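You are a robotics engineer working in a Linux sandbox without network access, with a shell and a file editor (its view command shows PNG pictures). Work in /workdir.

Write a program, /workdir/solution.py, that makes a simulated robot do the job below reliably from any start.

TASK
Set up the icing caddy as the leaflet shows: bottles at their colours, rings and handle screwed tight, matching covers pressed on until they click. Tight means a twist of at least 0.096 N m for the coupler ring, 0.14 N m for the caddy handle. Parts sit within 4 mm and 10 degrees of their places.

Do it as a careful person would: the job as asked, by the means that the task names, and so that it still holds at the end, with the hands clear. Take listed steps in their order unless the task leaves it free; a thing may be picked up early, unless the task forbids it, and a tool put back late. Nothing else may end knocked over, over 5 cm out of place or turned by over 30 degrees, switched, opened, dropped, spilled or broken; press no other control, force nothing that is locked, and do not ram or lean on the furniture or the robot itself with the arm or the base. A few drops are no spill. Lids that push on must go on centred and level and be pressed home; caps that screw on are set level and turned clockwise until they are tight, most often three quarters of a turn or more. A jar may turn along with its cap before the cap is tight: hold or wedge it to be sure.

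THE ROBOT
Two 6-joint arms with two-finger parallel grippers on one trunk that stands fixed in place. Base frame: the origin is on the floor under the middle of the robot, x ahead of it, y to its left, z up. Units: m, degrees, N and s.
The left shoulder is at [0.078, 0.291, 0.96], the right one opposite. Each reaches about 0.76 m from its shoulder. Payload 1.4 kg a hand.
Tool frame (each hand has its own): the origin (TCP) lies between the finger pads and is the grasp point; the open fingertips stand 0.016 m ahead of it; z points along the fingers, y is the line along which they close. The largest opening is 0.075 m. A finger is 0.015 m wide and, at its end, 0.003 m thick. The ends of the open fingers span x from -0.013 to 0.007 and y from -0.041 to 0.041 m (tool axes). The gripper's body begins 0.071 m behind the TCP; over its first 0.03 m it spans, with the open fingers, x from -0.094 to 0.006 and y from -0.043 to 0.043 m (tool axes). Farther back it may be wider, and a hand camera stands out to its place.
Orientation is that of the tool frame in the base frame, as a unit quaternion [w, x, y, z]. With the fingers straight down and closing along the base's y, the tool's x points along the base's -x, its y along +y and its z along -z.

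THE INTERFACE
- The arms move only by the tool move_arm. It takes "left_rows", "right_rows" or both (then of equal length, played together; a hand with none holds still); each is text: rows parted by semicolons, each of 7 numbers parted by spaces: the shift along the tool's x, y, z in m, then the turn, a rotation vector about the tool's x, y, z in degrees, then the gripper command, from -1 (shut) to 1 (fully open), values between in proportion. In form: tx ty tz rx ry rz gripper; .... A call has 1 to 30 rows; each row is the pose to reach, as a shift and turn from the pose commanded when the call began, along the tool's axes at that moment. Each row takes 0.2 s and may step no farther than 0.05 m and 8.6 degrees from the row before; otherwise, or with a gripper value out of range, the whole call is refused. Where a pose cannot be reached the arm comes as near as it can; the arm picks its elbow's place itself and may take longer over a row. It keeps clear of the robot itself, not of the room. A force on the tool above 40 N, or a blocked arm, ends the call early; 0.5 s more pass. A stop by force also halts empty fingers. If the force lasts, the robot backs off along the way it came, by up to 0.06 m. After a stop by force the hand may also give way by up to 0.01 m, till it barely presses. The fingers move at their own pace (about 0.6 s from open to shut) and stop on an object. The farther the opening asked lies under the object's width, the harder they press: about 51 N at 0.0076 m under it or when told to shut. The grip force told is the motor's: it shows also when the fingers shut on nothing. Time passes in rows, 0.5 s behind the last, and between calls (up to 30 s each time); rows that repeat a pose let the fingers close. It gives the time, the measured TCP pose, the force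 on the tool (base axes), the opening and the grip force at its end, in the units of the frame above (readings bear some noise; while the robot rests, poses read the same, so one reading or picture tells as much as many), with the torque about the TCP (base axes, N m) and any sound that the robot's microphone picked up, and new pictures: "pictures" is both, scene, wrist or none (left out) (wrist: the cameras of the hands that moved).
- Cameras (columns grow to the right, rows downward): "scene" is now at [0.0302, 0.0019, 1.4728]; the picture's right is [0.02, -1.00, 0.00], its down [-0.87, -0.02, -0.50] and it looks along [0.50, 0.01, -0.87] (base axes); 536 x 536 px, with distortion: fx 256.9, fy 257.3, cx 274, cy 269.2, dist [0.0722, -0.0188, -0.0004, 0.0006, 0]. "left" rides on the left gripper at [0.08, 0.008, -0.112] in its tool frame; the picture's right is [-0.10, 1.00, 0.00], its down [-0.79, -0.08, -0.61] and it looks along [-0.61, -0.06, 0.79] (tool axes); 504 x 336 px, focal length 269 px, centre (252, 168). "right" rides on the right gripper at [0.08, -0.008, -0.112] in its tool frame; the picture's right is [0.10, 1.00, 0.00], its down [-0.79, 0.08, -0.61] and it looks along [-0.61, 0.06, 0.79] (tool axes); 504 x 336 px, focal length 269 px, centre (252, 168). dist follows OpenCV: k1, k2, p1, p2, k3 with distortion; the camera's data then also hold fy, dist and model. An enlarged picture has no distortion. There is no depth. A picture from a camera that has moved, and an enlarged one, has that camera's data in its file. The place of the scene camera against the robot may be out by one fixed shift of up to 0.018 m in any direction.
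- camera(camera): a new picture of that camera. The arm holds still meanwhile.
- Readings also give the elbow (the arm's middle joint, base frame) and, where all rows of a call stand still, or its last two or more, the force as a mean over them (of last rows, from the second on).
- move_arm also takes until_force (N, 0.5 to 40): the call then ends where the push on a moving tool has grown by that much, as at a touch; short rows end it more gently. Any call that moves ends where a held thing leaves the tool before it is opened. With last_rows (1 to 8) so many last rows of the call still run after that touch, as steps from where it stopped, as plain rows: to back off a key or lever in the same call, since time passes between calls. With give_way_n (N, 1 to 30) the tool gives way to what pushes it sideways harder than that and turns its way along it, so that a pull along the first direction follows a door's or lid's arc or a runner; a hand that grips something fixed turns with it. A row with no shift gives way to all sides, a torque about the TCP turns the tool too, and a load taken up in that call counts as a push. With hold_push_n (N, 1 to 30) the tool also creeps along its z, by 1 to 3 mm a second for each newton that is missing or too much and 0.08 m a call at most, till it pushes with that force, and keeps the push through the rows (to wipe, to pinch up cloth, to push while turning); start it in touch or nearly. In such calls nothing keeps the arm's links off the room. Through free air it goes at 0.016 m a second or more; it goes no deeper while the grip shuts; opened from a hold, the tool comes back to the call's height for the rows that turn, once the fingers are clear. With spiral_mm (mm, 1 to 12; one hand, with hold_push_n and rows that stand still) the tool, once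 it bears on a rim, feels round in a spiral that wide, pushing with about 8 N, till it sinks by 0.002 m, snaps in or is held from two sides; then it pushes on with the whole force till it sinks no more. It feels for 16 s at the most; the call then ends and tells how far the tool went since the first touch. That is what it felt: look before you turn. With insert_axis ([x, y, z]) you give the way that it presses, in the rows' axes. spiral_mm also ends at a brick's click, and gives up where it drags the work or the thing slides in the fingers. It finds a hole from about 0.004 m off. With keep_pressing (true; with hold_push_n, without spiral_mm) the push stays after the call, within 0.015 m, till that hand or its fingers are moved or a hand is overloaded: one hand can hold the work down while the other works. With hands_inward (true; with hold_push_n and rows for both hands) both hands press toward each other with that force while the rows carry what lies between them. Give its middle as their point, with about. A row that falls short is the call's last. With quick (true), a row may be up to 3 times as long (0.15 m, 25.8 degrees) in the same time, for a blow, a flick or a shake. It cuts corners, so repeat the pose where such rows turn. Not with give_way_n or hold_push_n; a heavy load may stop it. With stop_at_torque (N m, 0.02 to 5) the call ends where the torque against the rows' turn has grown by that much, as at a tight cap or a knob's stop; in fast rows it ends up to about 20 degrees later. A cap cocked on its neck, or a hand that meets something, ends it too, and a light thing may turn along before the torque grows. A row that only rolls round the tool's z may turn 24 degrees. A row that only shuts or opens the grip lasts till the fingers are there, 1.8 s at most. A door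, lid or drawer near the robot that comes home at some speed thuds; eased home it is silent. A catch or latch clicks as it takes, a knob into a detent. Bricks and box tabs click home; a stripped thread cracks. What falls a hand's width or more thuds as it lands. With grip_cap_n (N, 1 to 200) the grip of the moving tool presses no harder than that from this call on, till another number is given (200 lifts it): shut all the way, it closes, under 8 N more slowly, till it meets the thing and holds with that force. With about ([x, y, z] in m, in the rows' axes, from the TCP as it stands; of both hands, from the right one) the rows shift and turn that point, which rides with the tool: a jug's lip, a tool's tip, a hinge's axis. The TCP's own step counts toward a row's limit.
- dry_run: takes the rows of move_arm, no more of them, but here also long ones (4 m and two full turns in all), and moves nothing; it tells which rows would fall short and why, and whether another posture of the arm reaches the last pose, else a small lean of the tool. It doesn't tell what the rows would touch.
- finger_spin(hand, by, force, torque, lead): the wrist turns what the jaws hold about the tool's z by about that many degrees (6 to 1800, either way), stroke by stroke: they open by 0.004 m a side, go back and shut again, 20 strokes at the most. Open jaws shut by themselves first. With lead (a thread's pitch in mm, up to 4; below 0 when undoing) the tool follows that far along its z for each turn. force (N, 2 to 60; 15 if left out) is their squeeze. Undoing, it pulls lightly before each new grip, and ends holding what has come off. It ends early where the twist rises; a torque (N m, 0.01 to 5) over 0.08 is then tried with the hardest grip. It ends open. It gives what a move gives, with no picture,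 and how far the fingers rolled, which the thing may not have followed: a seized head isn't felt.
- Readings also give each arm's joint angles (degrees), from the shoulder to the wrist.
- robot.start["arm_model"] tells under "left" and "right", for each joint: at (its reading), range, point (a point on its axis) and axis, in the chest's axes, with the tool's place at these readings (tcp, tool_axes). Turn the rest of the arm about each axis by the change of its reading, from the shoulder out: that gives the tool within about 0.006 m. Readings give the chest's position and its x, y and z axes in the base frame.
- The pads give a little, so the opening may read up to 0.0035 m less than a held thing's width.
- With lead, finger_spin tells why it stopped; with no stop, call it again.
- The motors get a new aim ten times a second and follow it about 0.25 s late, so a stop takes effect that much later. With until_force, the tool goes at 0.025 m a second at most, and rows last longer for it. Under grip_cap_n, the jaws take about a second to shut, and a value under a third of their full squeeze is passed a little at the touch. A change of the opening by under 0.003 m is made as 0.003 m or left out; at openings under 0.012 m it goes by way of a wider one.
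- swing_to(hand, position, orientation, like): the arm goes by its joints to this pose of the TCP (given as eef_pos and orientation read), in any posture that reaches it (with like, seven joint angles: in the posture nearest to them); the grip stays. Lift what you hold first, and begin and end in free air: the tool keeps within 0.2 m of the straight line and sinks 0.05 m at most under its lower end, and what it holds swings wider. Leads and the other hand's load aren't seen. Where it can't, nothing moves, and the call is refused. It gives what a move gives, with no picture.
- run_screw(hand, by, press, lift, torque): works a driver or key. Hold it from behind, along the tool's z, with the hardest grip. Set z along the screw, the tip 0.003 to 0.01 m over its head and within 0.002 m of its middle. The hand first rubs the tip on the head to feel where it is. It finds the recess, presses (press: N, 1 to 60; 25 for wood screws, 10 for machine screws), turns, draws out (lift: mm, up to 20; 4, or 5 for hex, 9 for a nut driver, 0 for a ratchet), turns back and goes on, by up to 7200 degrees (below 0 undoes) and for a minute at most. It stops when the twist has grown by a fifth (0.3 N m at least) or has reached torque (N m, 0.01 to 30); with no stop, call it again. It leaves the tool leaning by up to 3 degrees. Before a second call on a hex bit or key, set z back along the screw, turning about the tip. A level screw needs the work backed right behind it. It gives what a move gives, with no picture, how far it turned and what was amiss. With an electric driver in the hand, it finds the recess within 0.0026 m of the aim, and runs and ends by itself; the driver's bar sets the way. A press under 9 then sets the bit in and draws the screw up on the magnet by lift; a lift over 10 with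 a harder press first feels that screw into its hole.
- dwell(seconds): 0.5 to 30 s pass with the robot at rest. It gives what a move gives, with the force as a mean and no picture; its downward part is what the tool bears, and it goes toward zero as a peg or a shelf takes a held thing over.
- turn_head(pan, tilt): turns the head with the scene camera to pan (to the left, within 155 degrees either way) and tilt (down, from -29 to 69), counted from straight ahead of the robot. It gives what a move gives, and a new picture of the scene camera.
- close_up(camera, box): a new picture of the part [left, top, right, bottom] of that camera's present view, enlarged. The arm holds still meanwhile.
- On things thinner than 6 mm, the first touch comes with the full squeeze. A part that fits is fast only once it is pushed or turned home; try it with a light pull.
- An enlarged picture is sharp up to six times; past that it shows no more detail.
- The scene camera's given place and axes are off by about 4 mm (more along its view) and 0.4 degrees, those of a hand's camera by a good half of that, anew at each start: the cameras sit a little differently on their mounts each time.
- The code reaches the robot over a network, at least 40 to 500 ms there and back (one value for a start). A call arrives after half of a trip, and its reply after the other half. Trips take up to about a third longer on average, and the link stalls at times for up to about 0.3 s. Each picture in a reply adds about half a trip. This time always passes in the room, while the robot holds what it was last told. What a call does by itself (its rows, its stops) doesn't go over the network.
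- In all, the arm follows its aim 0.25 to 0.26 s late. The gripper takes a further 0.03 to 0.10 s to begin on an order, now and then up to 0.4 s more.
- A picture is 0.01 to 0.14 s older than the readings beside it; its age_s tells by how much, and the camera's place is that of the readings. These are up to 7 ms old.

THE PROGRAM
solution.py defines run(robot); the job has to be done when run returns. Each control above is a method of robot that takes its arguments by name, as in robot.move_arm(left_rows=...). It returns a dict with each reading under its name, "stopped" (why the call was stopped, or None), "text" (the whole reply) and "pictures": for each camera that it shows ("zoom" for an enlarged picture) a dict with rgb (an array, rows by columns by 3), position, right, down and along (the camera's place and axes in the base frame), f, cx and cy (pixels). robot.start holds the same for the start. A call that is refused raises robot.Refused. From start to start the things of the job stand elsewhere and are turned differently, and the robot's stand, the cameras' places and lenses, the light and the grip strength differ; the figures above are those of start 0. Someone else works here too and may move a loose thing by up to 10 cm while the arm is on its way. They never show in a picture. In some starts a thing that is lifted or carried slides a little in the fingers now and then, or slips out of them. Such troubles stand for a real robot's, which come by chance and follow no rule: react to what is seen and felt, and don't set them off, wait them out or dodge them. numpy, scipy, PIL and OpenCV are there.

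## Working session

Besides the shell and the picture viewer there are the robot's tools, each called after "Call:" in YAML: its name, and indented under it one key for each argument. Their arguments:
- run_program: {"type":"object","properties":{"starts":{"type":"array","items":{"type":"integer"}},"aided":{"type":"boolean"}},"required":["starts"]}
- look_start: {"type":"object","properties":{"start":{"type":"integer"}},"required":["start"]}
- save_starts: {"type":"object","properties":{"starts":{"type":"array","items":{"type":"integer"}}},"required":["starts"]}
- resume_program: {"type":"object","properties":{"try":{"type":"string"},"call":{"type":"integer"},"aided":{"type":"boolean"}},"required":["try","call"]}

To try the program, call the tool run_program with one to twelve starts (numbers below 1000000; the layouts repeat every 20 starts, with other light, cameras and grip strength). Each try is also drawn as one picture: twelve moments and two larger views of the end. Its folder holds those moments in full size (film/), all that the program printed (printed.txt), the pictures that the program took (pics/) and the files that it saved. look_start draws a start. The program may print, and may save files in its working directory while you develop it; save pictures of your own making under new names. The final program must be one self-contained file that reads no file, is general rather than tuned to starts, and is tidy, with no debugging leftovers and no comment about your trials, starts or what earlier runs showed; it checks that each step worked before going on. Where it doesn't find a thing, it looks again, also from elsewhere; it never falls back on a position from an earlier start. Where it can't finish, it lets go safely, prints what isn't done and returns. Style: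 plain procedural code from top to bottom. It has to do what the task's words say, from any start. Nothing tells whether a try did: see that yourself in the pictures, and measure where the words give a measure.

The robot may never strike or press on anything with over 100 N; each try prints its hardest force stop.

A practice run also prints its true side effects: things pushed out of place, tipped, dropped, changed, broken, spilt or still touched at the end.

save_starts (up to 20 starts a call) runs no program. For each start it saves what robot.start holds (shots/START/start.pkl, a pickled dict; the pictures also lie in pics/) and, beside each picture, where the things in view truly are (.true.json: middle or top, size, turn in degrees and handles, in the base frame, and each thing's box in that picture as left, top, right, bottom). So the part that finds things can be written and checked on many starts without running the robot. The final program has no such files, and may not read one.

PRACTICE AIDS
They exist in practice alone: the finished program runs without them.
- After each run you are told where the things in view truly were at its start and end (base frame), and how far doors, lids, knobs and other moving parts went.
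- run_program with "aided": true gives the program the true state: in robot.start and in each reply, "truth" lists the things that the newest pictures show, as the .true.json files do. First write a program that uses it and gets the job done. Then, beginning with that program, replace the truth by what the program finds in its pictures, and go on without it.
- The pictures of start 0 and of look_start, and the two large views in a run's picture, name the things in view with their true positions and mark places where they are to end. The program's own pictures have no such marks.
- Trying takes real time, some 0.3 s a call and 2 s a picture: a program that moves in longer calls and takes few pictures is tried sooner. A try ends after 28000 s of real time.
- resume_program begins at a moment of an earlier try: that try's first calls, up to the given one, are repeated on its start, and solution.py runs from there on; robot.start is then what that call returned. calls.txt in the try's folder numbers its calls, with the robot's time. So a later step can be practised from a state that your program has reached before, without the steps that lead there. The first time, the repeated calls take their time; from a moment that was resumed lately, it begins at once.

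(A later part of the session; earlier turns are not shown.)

```bash
cd /workdir; cat my/src/d_vision.py my/src/e_arm.py
```

```text
# ---------------------------------------------------------------- pictures and edge fitting

def project(picture, points):
    local = (points - picture.pose[:3, 3]) @ picture.pose[:3, :3]
    return local[..., :2] / np.maximum(local[..., 2:], 1e-3) * picture.f + picture.centre


def inside(picture, pixels, border=3):
    height, width = picture.lab.shape[:2]
    return (pixels > border).all(-1) & (pixels < [width - border, height - border]).all(-1)


def sample(image, pixels):
    grid = pixels.reshape(-1, pixels.shape[-2], 2).astype(np.float32) - 0.5
    values = cv2.remap(image, grid, None, cv2.INTER_LINEAR, borderMode=cv2.BORDER_REPLICATE)
    return values.reshape(pixels.shape[:-1] + image.shape[2:])


def make_picture(data, frame, camera, blockers):
    rgb = cv2.GaussianBlur(data["rgb"].astype(np.float32) / 255, (0, 0), 0.7)
    return Record(rgb=rgb, lab=cv2.cvtColor(rgb, cv2.COLOR_RGB2Lab), pose=frame, f=data["f"],
                  centre=np.array([data["cx"], data["cy"]]), camera=camera, blockers=blockers)


def placed(hulls, frame):
    return [planes @ inverse(frame) for planes in hulls]


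def hidden(hulls, eye, points, slack=0.4 * MM):
    """Which points lie behind or in one of the convex hulls, seen from the eye."""
    out = np.zeros(len(points), bool)
    for planes in hulls:
        far = points @ planes[:, :3].T + planes[:, 3] + slack
        near = planes[:, :3] @ eye + planes[:, 3] + slack
        share = near / (near - far + 1e-12)
        enter = np.where(near > 0, share, 0).max(1)
        leave = np.where(far > 0, share, 1).min(1)
        out |= (enter < leave) & ~((near > 0) & (far > 0)).any(1)
    return out


def outline(shape, frame, eye):
    """The edge samples of a shape that face the eye, in the shape's frame."""
    eye = apply(inverse(frame), eye)
    edges = shape.edges
    first, second = (((eye - edges[:, :3]) * edges[:, k:k + 3]).sum(1) > 0 for k in (6, 9))
    edges = edges[(first != second) | (first & (edges[:, 12] > 0))]
    return edges[~hidden(shape.hulls, eye, edges[:, :3])]


def visible_edges(picture, shape, frame, others):
    """Points of the outline that the picture shows, with their pixels and the normals there."""
    eye = picture.pose[:3, 3]
    edges = outline(shape, frame, eye)
    points = apply(frame, edges[:, :3])
    pixels = project(picture, points)
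    along = project(picture, points + edges[:, 3:6] @ frame[:3, :3].T * MM) - pixels
    keep = inside(picture, pixels) & (norm(along) > 0.25 * picture.f * MM / norm(points - eye))
    keep[keep] = ~hidden(picture.blockers + list(others), eye, points[keep], -0.3 * MM)
    cells = np.round(pixels[keep] * norm(points[0] - eye) / picture.f / (1.5 * MM)) @ [1, 1j]
    keep = np.flatnonzero(keep)[np.unique(cells, return_index=True)[1]]
    return edges[keep, :3], pixels[keep], unit(along[keep])[:, ::-1] * [1, -1]


def find_edges(picture, pixels, normals, reach):
    """Along each normal, the offset in pixels to the likeliest colour edge, and that edge's strength."""
    steps = np.arange(-np.ceil(reach) - 1, np.ceil(reach) + 1.1, 0.5)
    lines = pixels[:, None] + steps[:, None] * normals[:, None]
    across = normals[:, None, ::-1] * [1, -1]
    profile = sum(sample(picture.lab, lines + k * across) for k in (-1.5, 0, 1.5)) / 3
    slope = norm(profile[:, 2:] - profile[:, :-2])
    before, here, after = slope[:, :-2], slope[:, 1:-1], slope[:, 2:]
    merit = ((here >= before) & (here > after)) * here / (here + 3) * np.exp(-0.5 * (steps[2:-2] / reach) ** 2)
    row, best = np.arange(len(pixels)), merit.argmax(1)
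    before, here, after = before[row, best], here[row, best], after[row, best]
    offset = steps[2:-2][best] + 0.25 * (before - after) / np.minimum(before - 2 * here + after, -1e-6)
    return np.clip(offset, -reach - 1, reach + 1), np.where(merit[row, best] > 0, here, 0)


def edge_terms(picture, shape, frame, pivot, reach, others):
    """Normal equations for a shift of the shape and a turn about the pivot, and how well its edges lie."""
    local, pixels, normals = visible_edges(picture, shape, frame, others)
    if len(local) < 6:
        return np.zeros((6, 6)), np.zeros(6), np.zeros(0)
    points = apply(frame, local)
    depth = (points - picture.pose[:3, 3]) @ picture.pose[:3, 2]
    scale = picture.f / np.median(depth)
    reach = max(reach * scale, 1.5)
    offset, strength = find_edges(picture, pixels, normals, reach)
    slant = -((pixels - picture.centre) * normals).sum(1)
    push = np.column_stack([normals * picture.f, slant]) / depth[:, None] @ picture.pose[:3, :3].T
    rows = np.column_stack([push, np.cross(points - pivot, push)])
    trust = np.clip((strength - 0.5) / 1.5, 0, 1)
    spread = max(reach / 3, 0.5)
    weight = trust / (1 + (offset / spread) ** 2) / (2 * spread) ** 2
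    support = strength / (strength + 1.5) * np.exp(-0.5 * (offset / max(0.5 * MM * scale, 0.7)) ** 2)
    return rows.T @ (rows * weight[:, None]), rows.T @ (offset * weight), support


def doubt(shift, tilt, axes=np.eye(3)):
    """Covariance of a pose from standard deviations in mm and degrees along the given axes."""
    deviation = np.r_[np.broadcast_to(shift, 3) * MM, np.broadcast_to(tilt, 3) * DEG]
    basis = np.kron(np.eye(2), axes)
    return basis @ np.diag(deviation ** 2) @ basis.T


def fit(pictures, shape, frame, prior, reach=4 * MM, others=(), pivot=None, start=None):
    """Moves the shape from the expected frame, within the prior, till its edges lie on those in the pictures."""
    pivot = apply(frame, shape.middle) if pivot is None else pivot
    anchor = apply(inverse(frame), pivot)
    stiffness = np.linalg.inv(prior)
    current = frame if start is None else start
    while True:
        centre = apply(current, anchor)
        change = np.r_[centre - pivot, turn_vector(current[:3, :3] @ frame[:3, :3].T)]
        terms = [edge_terms(picture, shape, current, centre, reach, others) for picture in pictures]
        information = sum(term[0] for term in terms)
        if reach < 0.45 * MM:
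            break
        step = np.linalg.solve(information + stiffness, sum(term[1] for term in terms) - stiffness @ change)
        current = shifted(turned(current, step[3:], centre), step[:3])
        reach *= 0.75
    support = np.concatenate([term[2] for term in terms])
    return Record(pose=current, pivot=centre, information=information, count=len(support),
                  support=support.sum() / (len(support) + 3), doubt=np.linalg.inv(information + stiffness))


def onto_level(picture, pixels, height):
    """Where the rays through the pixels meet a level plane."""
    rays = np.concatenate([(pixels - picture.centre) / picture.f, np.ones_like(pixels[..., :1])], -1)
    rays = rays @ picture.pose[:3, :3].T
    return picture.pose[:3, 3] + rays * (height - picture.pose[2, 3]) / np.minimum(rays[..., 2:], -1e-3)


def edge_field(picture, blur):
    """Edge directions at twice their angle, so that light to dark and dark to light count alike."""
    gx, gy = (cv2.Sobel(picture.lab, cv2.CV_32F, *order, scale=1 / 8) for order in ((1, 0), (0, 1)))
    field = np.dstack([(gx * gx - gy * gy).sum(2), 2 * (gx * gy).sum(2)])
    return cv2.GaussianBlur(field / ((gx * gx + gy * gy).sum(2, keepdims=True) + 1.5 ** 2), (0, 0), blur)


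def scan(picture, field, shape, frame, radius, others=()):
    """Slides the shape's outline over the picture: how well it lies at best, and the frame shifted there."""
    pixels, normals = visible_edges(picture, shape, frame, others)[1:]
    if len(pixels) < 12:
        return 0.0, frame
    corner = pixels.min(0).astype(int)
    column, row = (pixels - corner).astype(int).T
    stamp = np.zeros((row.max() + 1, column.max() + 1, 2), np.float32)
    np.add.at(stamp, (row, column), np.column_stack([normals[:, 0] ** 2 - normals[:, 1] ** 2, 2 * normals.prod(1)]))
    middle = apply(frame, shape.middle)
    slide = int(radius * picture.f / norm(middle - picture.pose[:3, 3])) + 1
    crop = np.float32([[1, 0, slide - corner[0]], [0, 1, slide - corner[1]]])
    window = cv2.warpAffine(field, crop, (stamp.shape[1] + 2 * slide, stamp.shape[0] + 2 * slide), None, cv2.INTER_NEAREST)
    _, score, _, peak = cv2.minMaxLoc(cv2.matchTemplate(window, stamp, cv2.TM_CCORR))
    found = onto_level(picture, project(picture, middle) + np.array(peak) - slide, middle[2])
    return score / (len(pixels) + 5), shifted(frame, found - middle)


def best_scans(picture, shape, frames, radius, count, blur=1.5, others=()):
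    field = edge_field(picture, blur)
    results = sorted((scan(picture, field, shape, frame, radius, others) for frame in frames), key=lambda r: -r[0])
    return [frame for _, frame in results[:count]]

# ---------------------------------------------------------------- arm kinematics

JOINT_RANGE = np.array([[-148, -88, 2, -88, 2, -118], [173, 118, 148, 88, 178, 118]]) * DEG
UPPER_ARM, FOREARM, FOREARM_BEND, WRIST = 0.264, np.hypot(0.245, 0.06), np.arctan2(0.06, 0.245), 0.074
TOOL_LENGTH, TOOL_OFFSET, SHOULDER_OFFSET = 0.1663, 0.044, 0.02
STIFFNESS = np.array([80, 80, 80, 10, 10, 10])

# The error model: joint offsets, sag by lever, the hand camera's place and axes, the shoulder's place.
MODEL_DOUBT = np.r_[[3 * DEG] * 6, [1 * DEG] * 6, [2 * MM] * 3, [0.3 * DEG] * 3, [15 * MM] * 3]


def in_plane(swing, angle):
    """The direction that leans from the vertical by an angle, in the arm's plane."""
    return np.stack([np.cos(swing) * np.sin(angle), np.sin(swing) * np.sin(angle), np.cos(angle)], -1)


def links(sign, joints):
    """Shoulder, elbow, the forearm's end and the tool's pose at these joint angles."""
    q = np.moveaxis(joints, -1, 0)
    swing, bend = -sign * q[0], q[1] + q[2] + q[3]
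    lean, roll = sign * (q[4][..., None] - np.pi / 2), -sign * q[5][..., None]
    shoulder = np.array([0.06, 0.3 * sign, 0.96]) + SHOULDER_OFFSET * in_plane(swing, np.pi / 2 + 0 * swing)
    elbow = shoulder + UPPER_ARM * in_plane(swing, q[1])
    end = elbow + FOREARM * in_plane(swing, q[1] + q[2] - FOREARM_BEND)
    ahead, back = in_plane(swing, bend), in_plane(swing, bend + np.pi / 2)
    z = ahead * np.cos(lean) + np.cross(ahead, back) * np.sin(lean)
    x = back * np.cos(roll) + np.cross(z, back) * np.sin(roll)
    tip = end + WRIST * ahead + TOOL_LENGTH * z + TOOL_OFFSET * x
    return shoulder, elbow, end, pose(tip, np.stack([x, np.cross(z, x), z], -1))


def forward(sign, joints):
    return links(sign, joints)[3]


def solve(sign, tool, offsets=0):
    """Joint angles for tool poses, and how far they stay from the joints' ends (below zero: out of reach)."""
    x, z = tool[..., :3, 0], tool[..., :3, 2]
    wrist = tool[..., :3, 3] - TOOL_LENGTH * z - TOOL_OFFSET * x - [0.06, 0.3 * sign, 0.96]
    swing = np.arctan2(wrist[..., 1], wrist[..., 0])
    outward = z[..., 0] * np.cos(swing) + z[..., 1] * np.sin(swing)
    lean = np.arcsin(np.clip(z[..., 1] * np.cos(swing) - z[..., 0] * np.sin(swing), -1, 1))
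    bend = np.pi - np.arctan2(outward, -z[..., 2])
    out = norm(wrist[..., :2]) - SHOULDER_OFFSET - WRIST * np.sin(bend)
    rise = wrist[..., 2] - WRIST * np.cos(bend)
    stretch = (out ** 2 + rise ** 2 - UPPER_ARM ** 2 - FOREARM ** 2) / (2 * UPPER_ARM * FOREARM)
    fold = np.arccos(np.clip(stretch, -1, 1))
    lift = np.arctan2(out, rise) - np.arctan2(FOREARM * np.sin(fold), UPPER_ARM + FOREARM * np.cos(fold))
    back = in_plane(swing, bend + np.pi / 2)
    roll = np.arctan2((x * np.cross(z, back)).sum(-1), (x * back).sum(-1))
    joints = np.stack([-sign * swing, lift, fold + FOREARM_BEND, bend - lift - fold - FOREARM_BEND,
                       np.pi / 2 + sign * lean, -sign * roll], -1)
    motors = joints - offsets
    margin = np.minimum(motors - JOINT_RANGE[0], JOINT_RANGE[1] - motors).min(-1)
    return joints, np.minimum(margin, np.where(stretch < 1, (motors[..., 2] - FOREARM_BEND) / 2 - 4 * DEG, -stretch))


def jacobian(sign, joints):
    """How the tool's point (rows 0 to 2) and axes (rows 3 to 5) move with each joint."""
    here, there = forward(sign, joints)[..., None, :, :], forward(sign, joints[..., None, :] + 1e-5 * np.eye(6))
    spin = np.cross(here[..., :3, :3], there[..., :3, :3], axis=-2).sum(-1) / 2
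    return np.swapaxes(np.concatenate([(there - here)[..., :3, 3], spin], -1), -1, -2) / 1e-5


def joint_error(sign, joints, model):
    return model[:6] + model[6:12] * jacobian(sign, joints)[..., 2, :]


def true_tool(sign, motors, model):
    return shifted(forward(sign, motors + joint_error(sign, motors, model)), model[18:])


def true_camera(arm, motors, model):
    return true_tool(arm.sign, motors, model) @ arm.mount @ pose(model[12:15], turn(model[15:18]))


def tool_of(arm):
    return true_tool(arm.sign, arm.motors, arm.model)


def joints_for(arm, tool):
    return solve(arm.sign, shifted(tool, -arm.model[18:]), arm.model[:6])


def joints_of(arm):
    return joints_for(arm, tool_of(arm))[0]


def hand_axes(azimuth, tilt):
    """The fingers lean toward the azimuth by the tilt and close along a level line; the camera hangs below."""
    z, x = in_plane(azimuth, np.pi - tilt), in_plane(azimuth, 1.5 * np.pi - tilt)
    return np.stack([x, np.cross(z, x), z], -1)


# ---------------------------------------------------------------- orders to the robot

# A tremor of the aims keeps the joints from sticking; faded out, it leaves them in the middle of their friction.
TREMOR = np.array([1, 1, -1, -1, 1, 1])
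FADE = np.r_[np.linspace(2.2, 0.8, 12), 0]
WEIGHTS = {"bottle": 1.6, "handle": 0.25}


def camera_pose(data):
    axes = np.column_stack([data["right"], data["down"], data["along"]])
    return pose(data["position"], Rotation.from_matrix(axes).as_matrix())


def read_motors(reply, side):
    """The joint readings, made finer by the tool's position, which is given with more digits."""
    motors = np.delete(reply[side + "_joint angles"], 2) * DEG
    slope = jacobian(SIDES[side], motors)[:3]
    rest = reply[side + "_eef_pos"] - forward(SIDES[side], motors)[:3, 3]
    return motors + slope.T @ np.linalg.solve(slope @ slope.T + 0.05 ** 2 * np.eye(3), rest)


def make_arm(start, side):
    motors, lens, width = read_motors(start, side), start["pictures"][side], start[side + "_gripper_width"]
    return Record(side=side, sign=SIDES[side], motors=motors, aim=motors, model=np.zeros(21), lens=lens,
                  mount=inverse(forward(SIDES[side], motors)) @ camera_pose(lens), opening=width, width=width,
                  held=None, hold=None, grip=None, push=np.zeros(3), trim=np.zeros(3), retreat=None, synced=False)


def resync(arm):
    """Rows count from the commanded pose, which is known only roughly at the start and after a stop."""
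    tool = forward(arm.sign, arm.aim)
    try:
        state.robot.swing_to(hand=arm.side, position=tool[:3, 3].tolist(), like=np.insert(arm.aim / DEG, 2, 0).tolist(),
                             orientation=np.roll(Rotation.from_matrix(tool[:3, :3]).as_quat(), 1).tolist())
        arm.synced = True
    except state.robot.Refused:
        arm.synced = False


def send(arm, aims, **options):
    """Plays up to 30 joint aims as rows of move_arm. Tells whether all of them ran."""
    steps = inverse(forward(arm.sign, arm.aim)) @ forward(arm.sign, aims)
    rows = np.column_stack([steps[:, :3, 3], turn_vector(steps[:, :3, :3]) / DEG,
                            np.full(len(aims), np.clip(arm.opening / 0.0375 - 1, -1, 1))])
    text = ";".join(" ".join(f"{value:.5f}" for value in row) for row in rows)
    reply = state.robot.move_arm(**{arm.side + "_rows": text}, **options)
    cut_short = bool(reply["stopped"]) or any("out of reach" in key for key in reply)
    arm.motors, arm.width = read_motors(reply, arm.side), reply[arm.side + "_gripper_width"]
    arm.torque = np.array(reply[arm.side + "_ft_torque"])
    arm.aim = arm.motors if cut_short else aims[-1]
    state.clicks += sum(sound in str(reply.get("heard")) for sound in ("click", "snap"))
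    if cut_short:
        resync(arm)
    if arm.held and ("left the tool" in str(reply["stopped"]) or arm.width < arm.hold.width - 7 * MM):
        part, arm.held, arm.push = arm.held, None, np.zeros(3)
        part.pose, state.slipped = None, part
        raise Trouble(f"the {name(part)} slipped out of the fingers")
    return not cut_short


def subdivide(sign, aims, pace):
    """Puts rows between the aims so that no step is longer than the pace allows (1 is the robot's limit)."""
    rows = []
    for start, end in zip(aims[:-1], aims[1:]):
        tools = forward(sign, np.linspace(start, end, 9))
        shift = norm(np.diff(tools[:, :3, 3], axis=0)).max() / 0.05
        spin = norm(turn_vector(tools[1:, :3, :3] @ np.swapaxes(tools[:-1, :3, :3], 1, 2))).max() / (8.6 * DEG)
        rows += list(np.linspace(start, end, int(8 * max(shift, spin) / pace) + 2)[1:])
    return np.array(rows)


def follow(arm, path, push=(0, 0, 0), fade=True, **options):
    """Takes the arm through true joint angles, a row each, while its push on the work grows to the given one."""
    slopes = jacobian(arm.sign, path)
    errors = joint_error(arm.sign, path - joint_error(arm.sign, path - arm.model[:6], arm.model), arm.model)
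    forces = np.linspace(arm.push, push, len(path) + 1)[1:] + UP * WEIGHTS.get(arm.held and arm.held.kind, 0)
    aims = path - errors + (forces[:, None] @ slopes[:, :3])[:, 0] / STIFFNESS
    friction = (np.array([0.33, 0.25, 0.7, 0.6, 0.45, 0.33]) + 1.5 * abs(slopes[:, 2]) * np.eye(6)[1]) * DEG
    lead = np.clip(np.diff(np.vstack([joints_of(arm), path]), axis=0) / friction, -1, 1)
    beat = (-1) ** np.arange(len(path) + len(FADE))[:, None] * TREMOR
    rows = aims + friction * (lead + 1.5 * (1 - abs(lead)) * beat[:len(path)])
    arm.push = np.array(push, float)
    for first in range(0, len(path), 16):
        last = min(first + 16, len(path)) - 1
        if fade and last == len(path) - 1:
            ending = aims[last] + friction[last] * FADE[:, None] * beat[len(path):]
        else:
            ending = aims[last] + friction[last] * lead[last]
        batch = np.clip(np.vstack([rows[first:last + 1], ending]), JOINT_RANGE[0] + DEG, JOINT_RANGE[1] - DEG)
        batch = subdivide(arm.sign, np.vstack([arm.aim, batch]), 0.97)
        if not all(send(arm, batch[k:k + 30], **options) for k in range(0, len(batch), 30)):
            arm.push = np.zeros(3)
            return False
    return True


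def line(start, end, step):
    """Tool poses on the straight way from one pose to another."""
    spin = turn_vector(end[:3, :3] @ start[:3, :3].T)
    count = int(max(norm(end[:3, 3] - start[:3, 3]), norm(spin) * 0.2) / step) + 1
    share = np.arange(1, count + 1)[:, None] / count
    return pose(start[:3, 3] + share * (end[:3, 3] - start[:3, 3]), turn(share * spin) @ start[:3, :3])


def trace(arm, tools, **options):
    joints, margin = joints_for(arm, shifted(tools, arm.trim))
    if margin.min() < -3 * DEG:
        raise Trouble("a move is out of reach")
    if not follow(arm, joints, **options):
        raise Trouble(f"the {arm.side} hand was stopped")


def glide(arm, tool, step=6 * MM, **options):
    trace(arm, line(tool_of(arm), tool, step), **options)


def reach(arm, tool, within=1.2 * MM):
    """Glides to a pose in free air and trims the aim by what is left over."""
    for _ in range(3):
        glide(arm, tool)
        rest = (tool - tool_of(arm))[:3, 3]
        if norm(rest) > 9 * MM:
            raise Trouble(f"something is in the way of the {arm.side} hand")
        arm.trim = np.clip(arm.trim + 0.6 * rest, -4 * MM, 4 * MM)
        if norm(rest) < within:
            break
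    say("  reach", _, -rest / MM, round(norm(turn_vector(tool_of(arm)[:3, :3] @ tool[:3, :3].T)) / DEG, 2))
```

```bash
cd /workdir; cat my/src/f_room.py my/src/g_look.py
```

```text
# ---------------------------------------------------------------- clearance and routes

PARKED = np.array([-20, -15, 75, 70, 90, 0]) * DEG
FINGER_SKIN = np.vstack([piece.skin for piece in FINGER])
PALM_SKIN = np.vstack([piece.skin for piece in PALM] + [CAMERA_SKIN])
FAR = 30 * MM


def thing(kind, shape, frame=None, colour=None):
    return Record(kind=kind, shape=shape, pose=frame, colour=colour, seat=None, fast=False, perched=False,
                  failed=[], rises=0)


def name(part):
    return f"{part.colour} {part.kind}" if part.colour else part.kind


def everything(*but):
    """All things that stand still, but for the given ones."""
    held = [arm.held for arm in state.arms]
    return [one for one in state.fixtures + state.parts
            if one.pose is not None and not any(one is other for other in held + list(but))]


def gaps(points, things, floor=True):
    """How far each point (poses by points by 3) stays from the table and the things, up to FAR."""
    out = np.minimum(points[..., 2] - state.table, FAR) if floor else np.full(points.shape[:2], FAR)
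    low, high = points.min(1) - FAR, points.max(1) + FAR
    for one in things:
        corners = apply(one.pose, one.shape.corners)
        first, last = corners.min(0), corners.max(0)
        rows = np.flatnonzero(((low < last) & (high > first)).all(1))
        row, column = np.nonzero((abs(points[rows] - (first + last) / 2) < (last - first) / 2 + FAR).all(2))
        near = rows[row], column
        for planes in placed(one.shape.hulls, one.pose):
            out[near] = np.minimum(out[near], (points[near] @ planes[:, :3].T + planes[:, 3]).max(1))
    return out


def finger_frames(opening):
    return [pose((0, side * opening / 2, 0), np.diag([1, side, 1])) for side in (1, -1)]


def hand_skin(opening):
    return np.vstack([apply(frame, FINGER_SKIN) for frame in finger_frames(opening)] + [PALM_SKIN])


def hand_hulls(arm):
    tool = tool_of(arm)
    fingers = [placed([piece.planes for piece in FINGER], tool @ frame) for frame in finger_frames(arm.width)]
    return fingers[0] + fingers[1] + placed([piece.planes for piece in PALM[:2]], tool)


def hand_room(tools, opening, things, floor=True):
    """The hand's clearance at each tool pose; its far parts count as a little thicker than they are."""
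    skin = hand_skin(opening)
    return np.concatenate([(gaps(apply(tools[k:k + 200], skin), things, floor) - 0.02 * norm(skin)).min(1)
                           for k in range(0, len(tools), 200)] + [np.zeros(0)])


def wrist_skin(sign, joints):
    swing, bend = -sign * joints[:, 0], joints[:, 1:4].sum(1)
    ahead, out = in_plane(swing, bend), in_plane(swing, bend - np.pi / 2)
    middle = links(sign, joints)[2] + WRIST * ahead
    return apply(pose(middle, np.stack([ahead, np.cross(out, ahead), out], -1)), WRIST_SKIN)


def arm_room(arm, joints, things):
    """The clearance of the wrist from the things, and of the hand from the upper arm and the robot's body."""
    shoulder, elbow, end, tool = links(arm.sign, joints - arm.model[:6])
    hand = apply(tool, np.array([CAMERA_PLACE, [0, 0, 0], [-TOOL_OFFSET, 0, -TOOL_LENGTH]]))
    way = unit(elbow - shoulder)[:, None]
    share = np.clip(((hand - shoulder[:, None]) * way).sum(2, keepdims=True), -0.1, UPPER_ARM)
    from_arm = norm(hand - shoulder[:, None] - share * way)[:, :2].min(1) - 0.085
    x, y, z = np.concatenate([hand, end[:, None]], 1).T
    from_body = np.maximum(x - 0.205, np.minimum(arm.sign * y - 0.2, z - 0.935)).min(0)
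    from_things = gaps(wrist_skin(arm.sign, joints) + arm.model[18:], things).min(1) - 8 * MM
    return np.min([from_arm, from_body, from_things], axis=0)


def room_at(arm, joints, things):
    tools = shifted(forward(arm.sign, joints), arm.model[18:])
    room = np.minimum(hand_room(tools, arm.width, things), arm_room(arm, joints, things))
    if arm.held:
        room = np.minimum(room, gaps(apply(tools @ arm.grip, arm.held.shape.skin), things).min(1))
    return room


def route(arm, goal):
    """Joint waypoints to the goal that keep clear of everything, by the shortest of many detours."""
    start, things = joints_of(arm), everything()
    random = np.random.default_rng(0)
    detours = [[]]
    for share in np.linspace(0.05, 1, 12):
        for high in (PARKED, PARKED + np.array([0, 0, -10, -40, 0, 0]) * DEG):
            first, second = (end + share * (high - end) * [0, 1, 1, 1, 0.3, 0.3] for end in (start, goal))
            detours += [[first], [second], [(first + second) / 2], [first, second]]
    detours += [[via + random.normal(0, 6 * DEG, 6) for via in vias] for vias in detours[1:] * 2]
    paths = sorted((np.array([start, *vias, goal]) for vias in detours), key=lambda p: norm(np.diff(p, axis=0)).sum())
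    end_room = room_at(arm, np.array([start, goal]), things)
    end_tips = forward(arm.sign, np.array([start, goal]))[:, :3, 3]
    best, best_slack = None, -8 * MM
    for path in paths:
        if (path[1:-1] < JOINT_RANGE[0] + 8 * DEG).any() or (path[1:-1] > JOINT_RANGE[1] - 8 * DEG).any():
            continue
        joints = subdivide(arm.sign, path, 0.3)
        away = norm(forward(arm.sign, joints)[:, None, :3, 3] - end_tips)
        wanted = np.minimum((end_room - 1 * MM + 0.15 * away).min(1), 20 * MM)
        slack = (room_at(arm, joints, things) - wanted).min()
        if slack > best_slack:
            best, best_slack = path[1:], slack
        if slack >= 0:
            break
    if best is None:
        raise Trouble("no free way for the arm")
    return best


def travel(arm, goal, fade=True):
    arm.trim = np.zeros(3)
    if not arm.synced:
        resync(arm)
    if not follow(arm, subdivide(arm.sign, np.vstack([joints_of(arm), route(arm, goal)]), 0.6), fade=fade):
        raise Trouble(f"the {arm.side} arm was stopped on its way")


def park(arm):
    if abs(joints_of(arm) - PARKED).max() > 8 * DEG:
        travel(arm, PARKED, fade=False)


# ---------------------------------------------------------------- looking, and learning the arms' errors

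def zoom_box(lens, frame, point, half):
    """The part of a camera's view that holds a ball round the point."""
    local = apply(inverse(frame), point)
    size = np.array(lens["rgb"].shape[1::-1])
    centre = local[:2] / local[2] * lens["f"] + [lens["cx"], lens["cy"]]
    reach = np.clip(half * lens["f"] * norm(local) / local[2] ** 2, size.min() / 12, size.min() / 2) * size / size.min()
    centre = np.clip(centre, reach, size - reach)
    return [int(value) for value in np.r_[centre - reach, centre + reach]]


def head_look(point, half):
    box = zoom_box(state.head, state.head_error @ camera_pose(state.head), point, half)
    data = state.robot.close_up(camera="scene", box=box)["pictures"]["zoom"]
    blockers = sum(map(hand_hulls, state.arms), [])
    return make_picture(data, state.head_error @ camera_pose(data), "scene", blockers)


def hand_look(arm, point, half):
    box = zoom_box(arm.lens, true_camera(arm, arm.motors, arm.model), point, half)
    data = state.robot.close_up(camera=arm.side, box=box)["pictures"]["zoom"]
    arm.motors = solve(arm.sign, camera_pose(data) @ inverse(arm.mount))[0]
    return make_picture(data, true_camera(arm, arm.motors, arm.model), arm.side, hand_hulls(arm))


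def hulls_of(things):
    return sum((placed(one.shape.hulls, one.pose) for one in things), [])


def level(frame):
    return pose(frame[:3, 3], turn(between(frame[:3, 2], UP)) @ frame[:3, :3])


def find_caddy():
    """Finds the caddy with the head camera, and sets that camera's pose right by it."""
    for pan in (0, 15, -15):
        state.head = state.robot.turn_head(pan=pan, tilt=55)["pictures"]["scene"]
        state.head_error = np.eye(4)
        wide = head_look(np.array([0.5, 0.5 * np.tan(pan * DEG), 0.8]), 0.3)
        frames = [pose((x, y, 0.8), turn(UP * yaw * DEG)) for x in np.arange(0.3, 0.75, 0.1)
                  for y in np.arange(-0.3, 0.35, 0.1) for yaw in range(-32, 33, 4)]
        fits = [fit([wide], CADDY, frame, doubt(20, 1)) for frame in best_scans(wide, CADDY, frames, 0.06, 4, 2)]
        found = max(fits, key=lambda one: one.support)
        found = fit([head_look(found.pivot, 0.12)], CADDY, found.pose, doubt(10, 1))
        if found.support > 0.5:
            state.caddy.pose = level(found.pose)
            state.head_error = state.caddy.pose @ inverse(found.pose)
            state.table = found.pose[2, 3] - CADDY_HEIGHT - TRAY_HEIGHT
            return
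    raise Trouble("the caddy was not found")


def views_of(arm, target, count):
    """Joint angles, as unlike as may be, from which the hand camera sees all round the target."""
    low, high = np.array([[-15, -20, 45, -20, 32, -95], [75, 55, 125, 75, 148, 95]]) * DEG
    joints = np.random.default_rng(1).uniform(low, high, (80000, 6))
    tools = forward(arm.sign, joints)
    cameras = tools @ arm.mount
    x, y, z = apply(inverse(cameras), target[None])[:, 0].T
    in_view = (abs(x / z) < 0.4) & (abs(y / z + 0.18) < 0.18) & (abs(z - 0.32) < 0.1)
    from_above = unit(cameras[:, :3, 3] - target)[:, 2] > 0.5
    joints = joints[in_view & from_above & (tools[:, 2, 3] > target[2] + 0.17)]
    joints = joints[room_at(arm, joints, everything()) > 20 * MM]
    chosen = [joints[norm(joints - np.median(joints, axis=0)).argmin()]] if len(joints) else []
    while len(chosen) < min(count, len(joints)):
        chosen.append(joints[norm((joints[:, None] - np.array(chosen)) * [2, 1.5, 1.5, 1, 1, 1]).min(1).argmax()])
    return chosen


def learn(arm):
    """Fits the arm's error model to all its sightings of the caddy."""
    motors, seen, expected, weights = (np.array(column) for column in zip(*arm.sightings))

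    def misfit(scaled):
        error = expected[:, 0] @ inverse(true_camera(arm, motors, scaled * MODEL_DOUBT)) @ expected[:, 1]
        change = np.column_stack([(error - seen)[:, :3, 3], turn_vector(error[:, :3, :3] @ seen[:, :3, :3].mT)])
        return np.r_[(weights @ change[..., None]).ravel(), scaled]

    arm.model = least_squares(misfit, arm.model / MODEL_DOUBT, loss="soft_l1", f_scale=2).x * MODEL_DOUBT


def sight_caddy(arm):
    caddy = state.caddy.pose
    picture = hand_look(arm, caddy[:3, 3], 0.12 if arm.sightings else 0.16)
    eye, look = picture.pose[:3, 3], unit(caddy[:3, 3] - picture.pose[:3, 3])
    frames = [turned(caddy, look * roll * DEG, eye) for roll in range(-8, 9, 2)]
    others = screens(state.caddy)
    fits = [fit([picture], CADDY, frame, doubt(20, 5), 6 * MM, others, frame[:3, 3])
            for frame in best_scans(picture, CADDY, frames, 0.05, 2, 4) + [caddy]]
    found = max(fits, key=lambda one: one.support)
    if found.support > 0.45 and found.count > 120:
        weights = inverse(np.linalg.cholesky(found.doubt + doubt(0.3, 0.05)))
        arm.sightings.append((arm.motors, found.pose, [picture.pose, caddy], weights))
        learn(arm)
        note_white(picture)


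def calibrate(arm):
    arm.sightings = []
    views = views_of(arm, state.caddy.pose[:3, 3], 18)
    while views and len(arm.sightings) < 12:
        nearest = norm(np.array(views[:12 - len(arm.sightings)]) - joints_of(arm)).argmin() if arm.sightings else 0
        travel(arm, views.pop(nearest))
        sight_caddy(arm)
    park(arm)
    if len(arm.sightings) < 6:
        raise Trouble(f"the {arm.side} hand's camera does not find the caddy")
```

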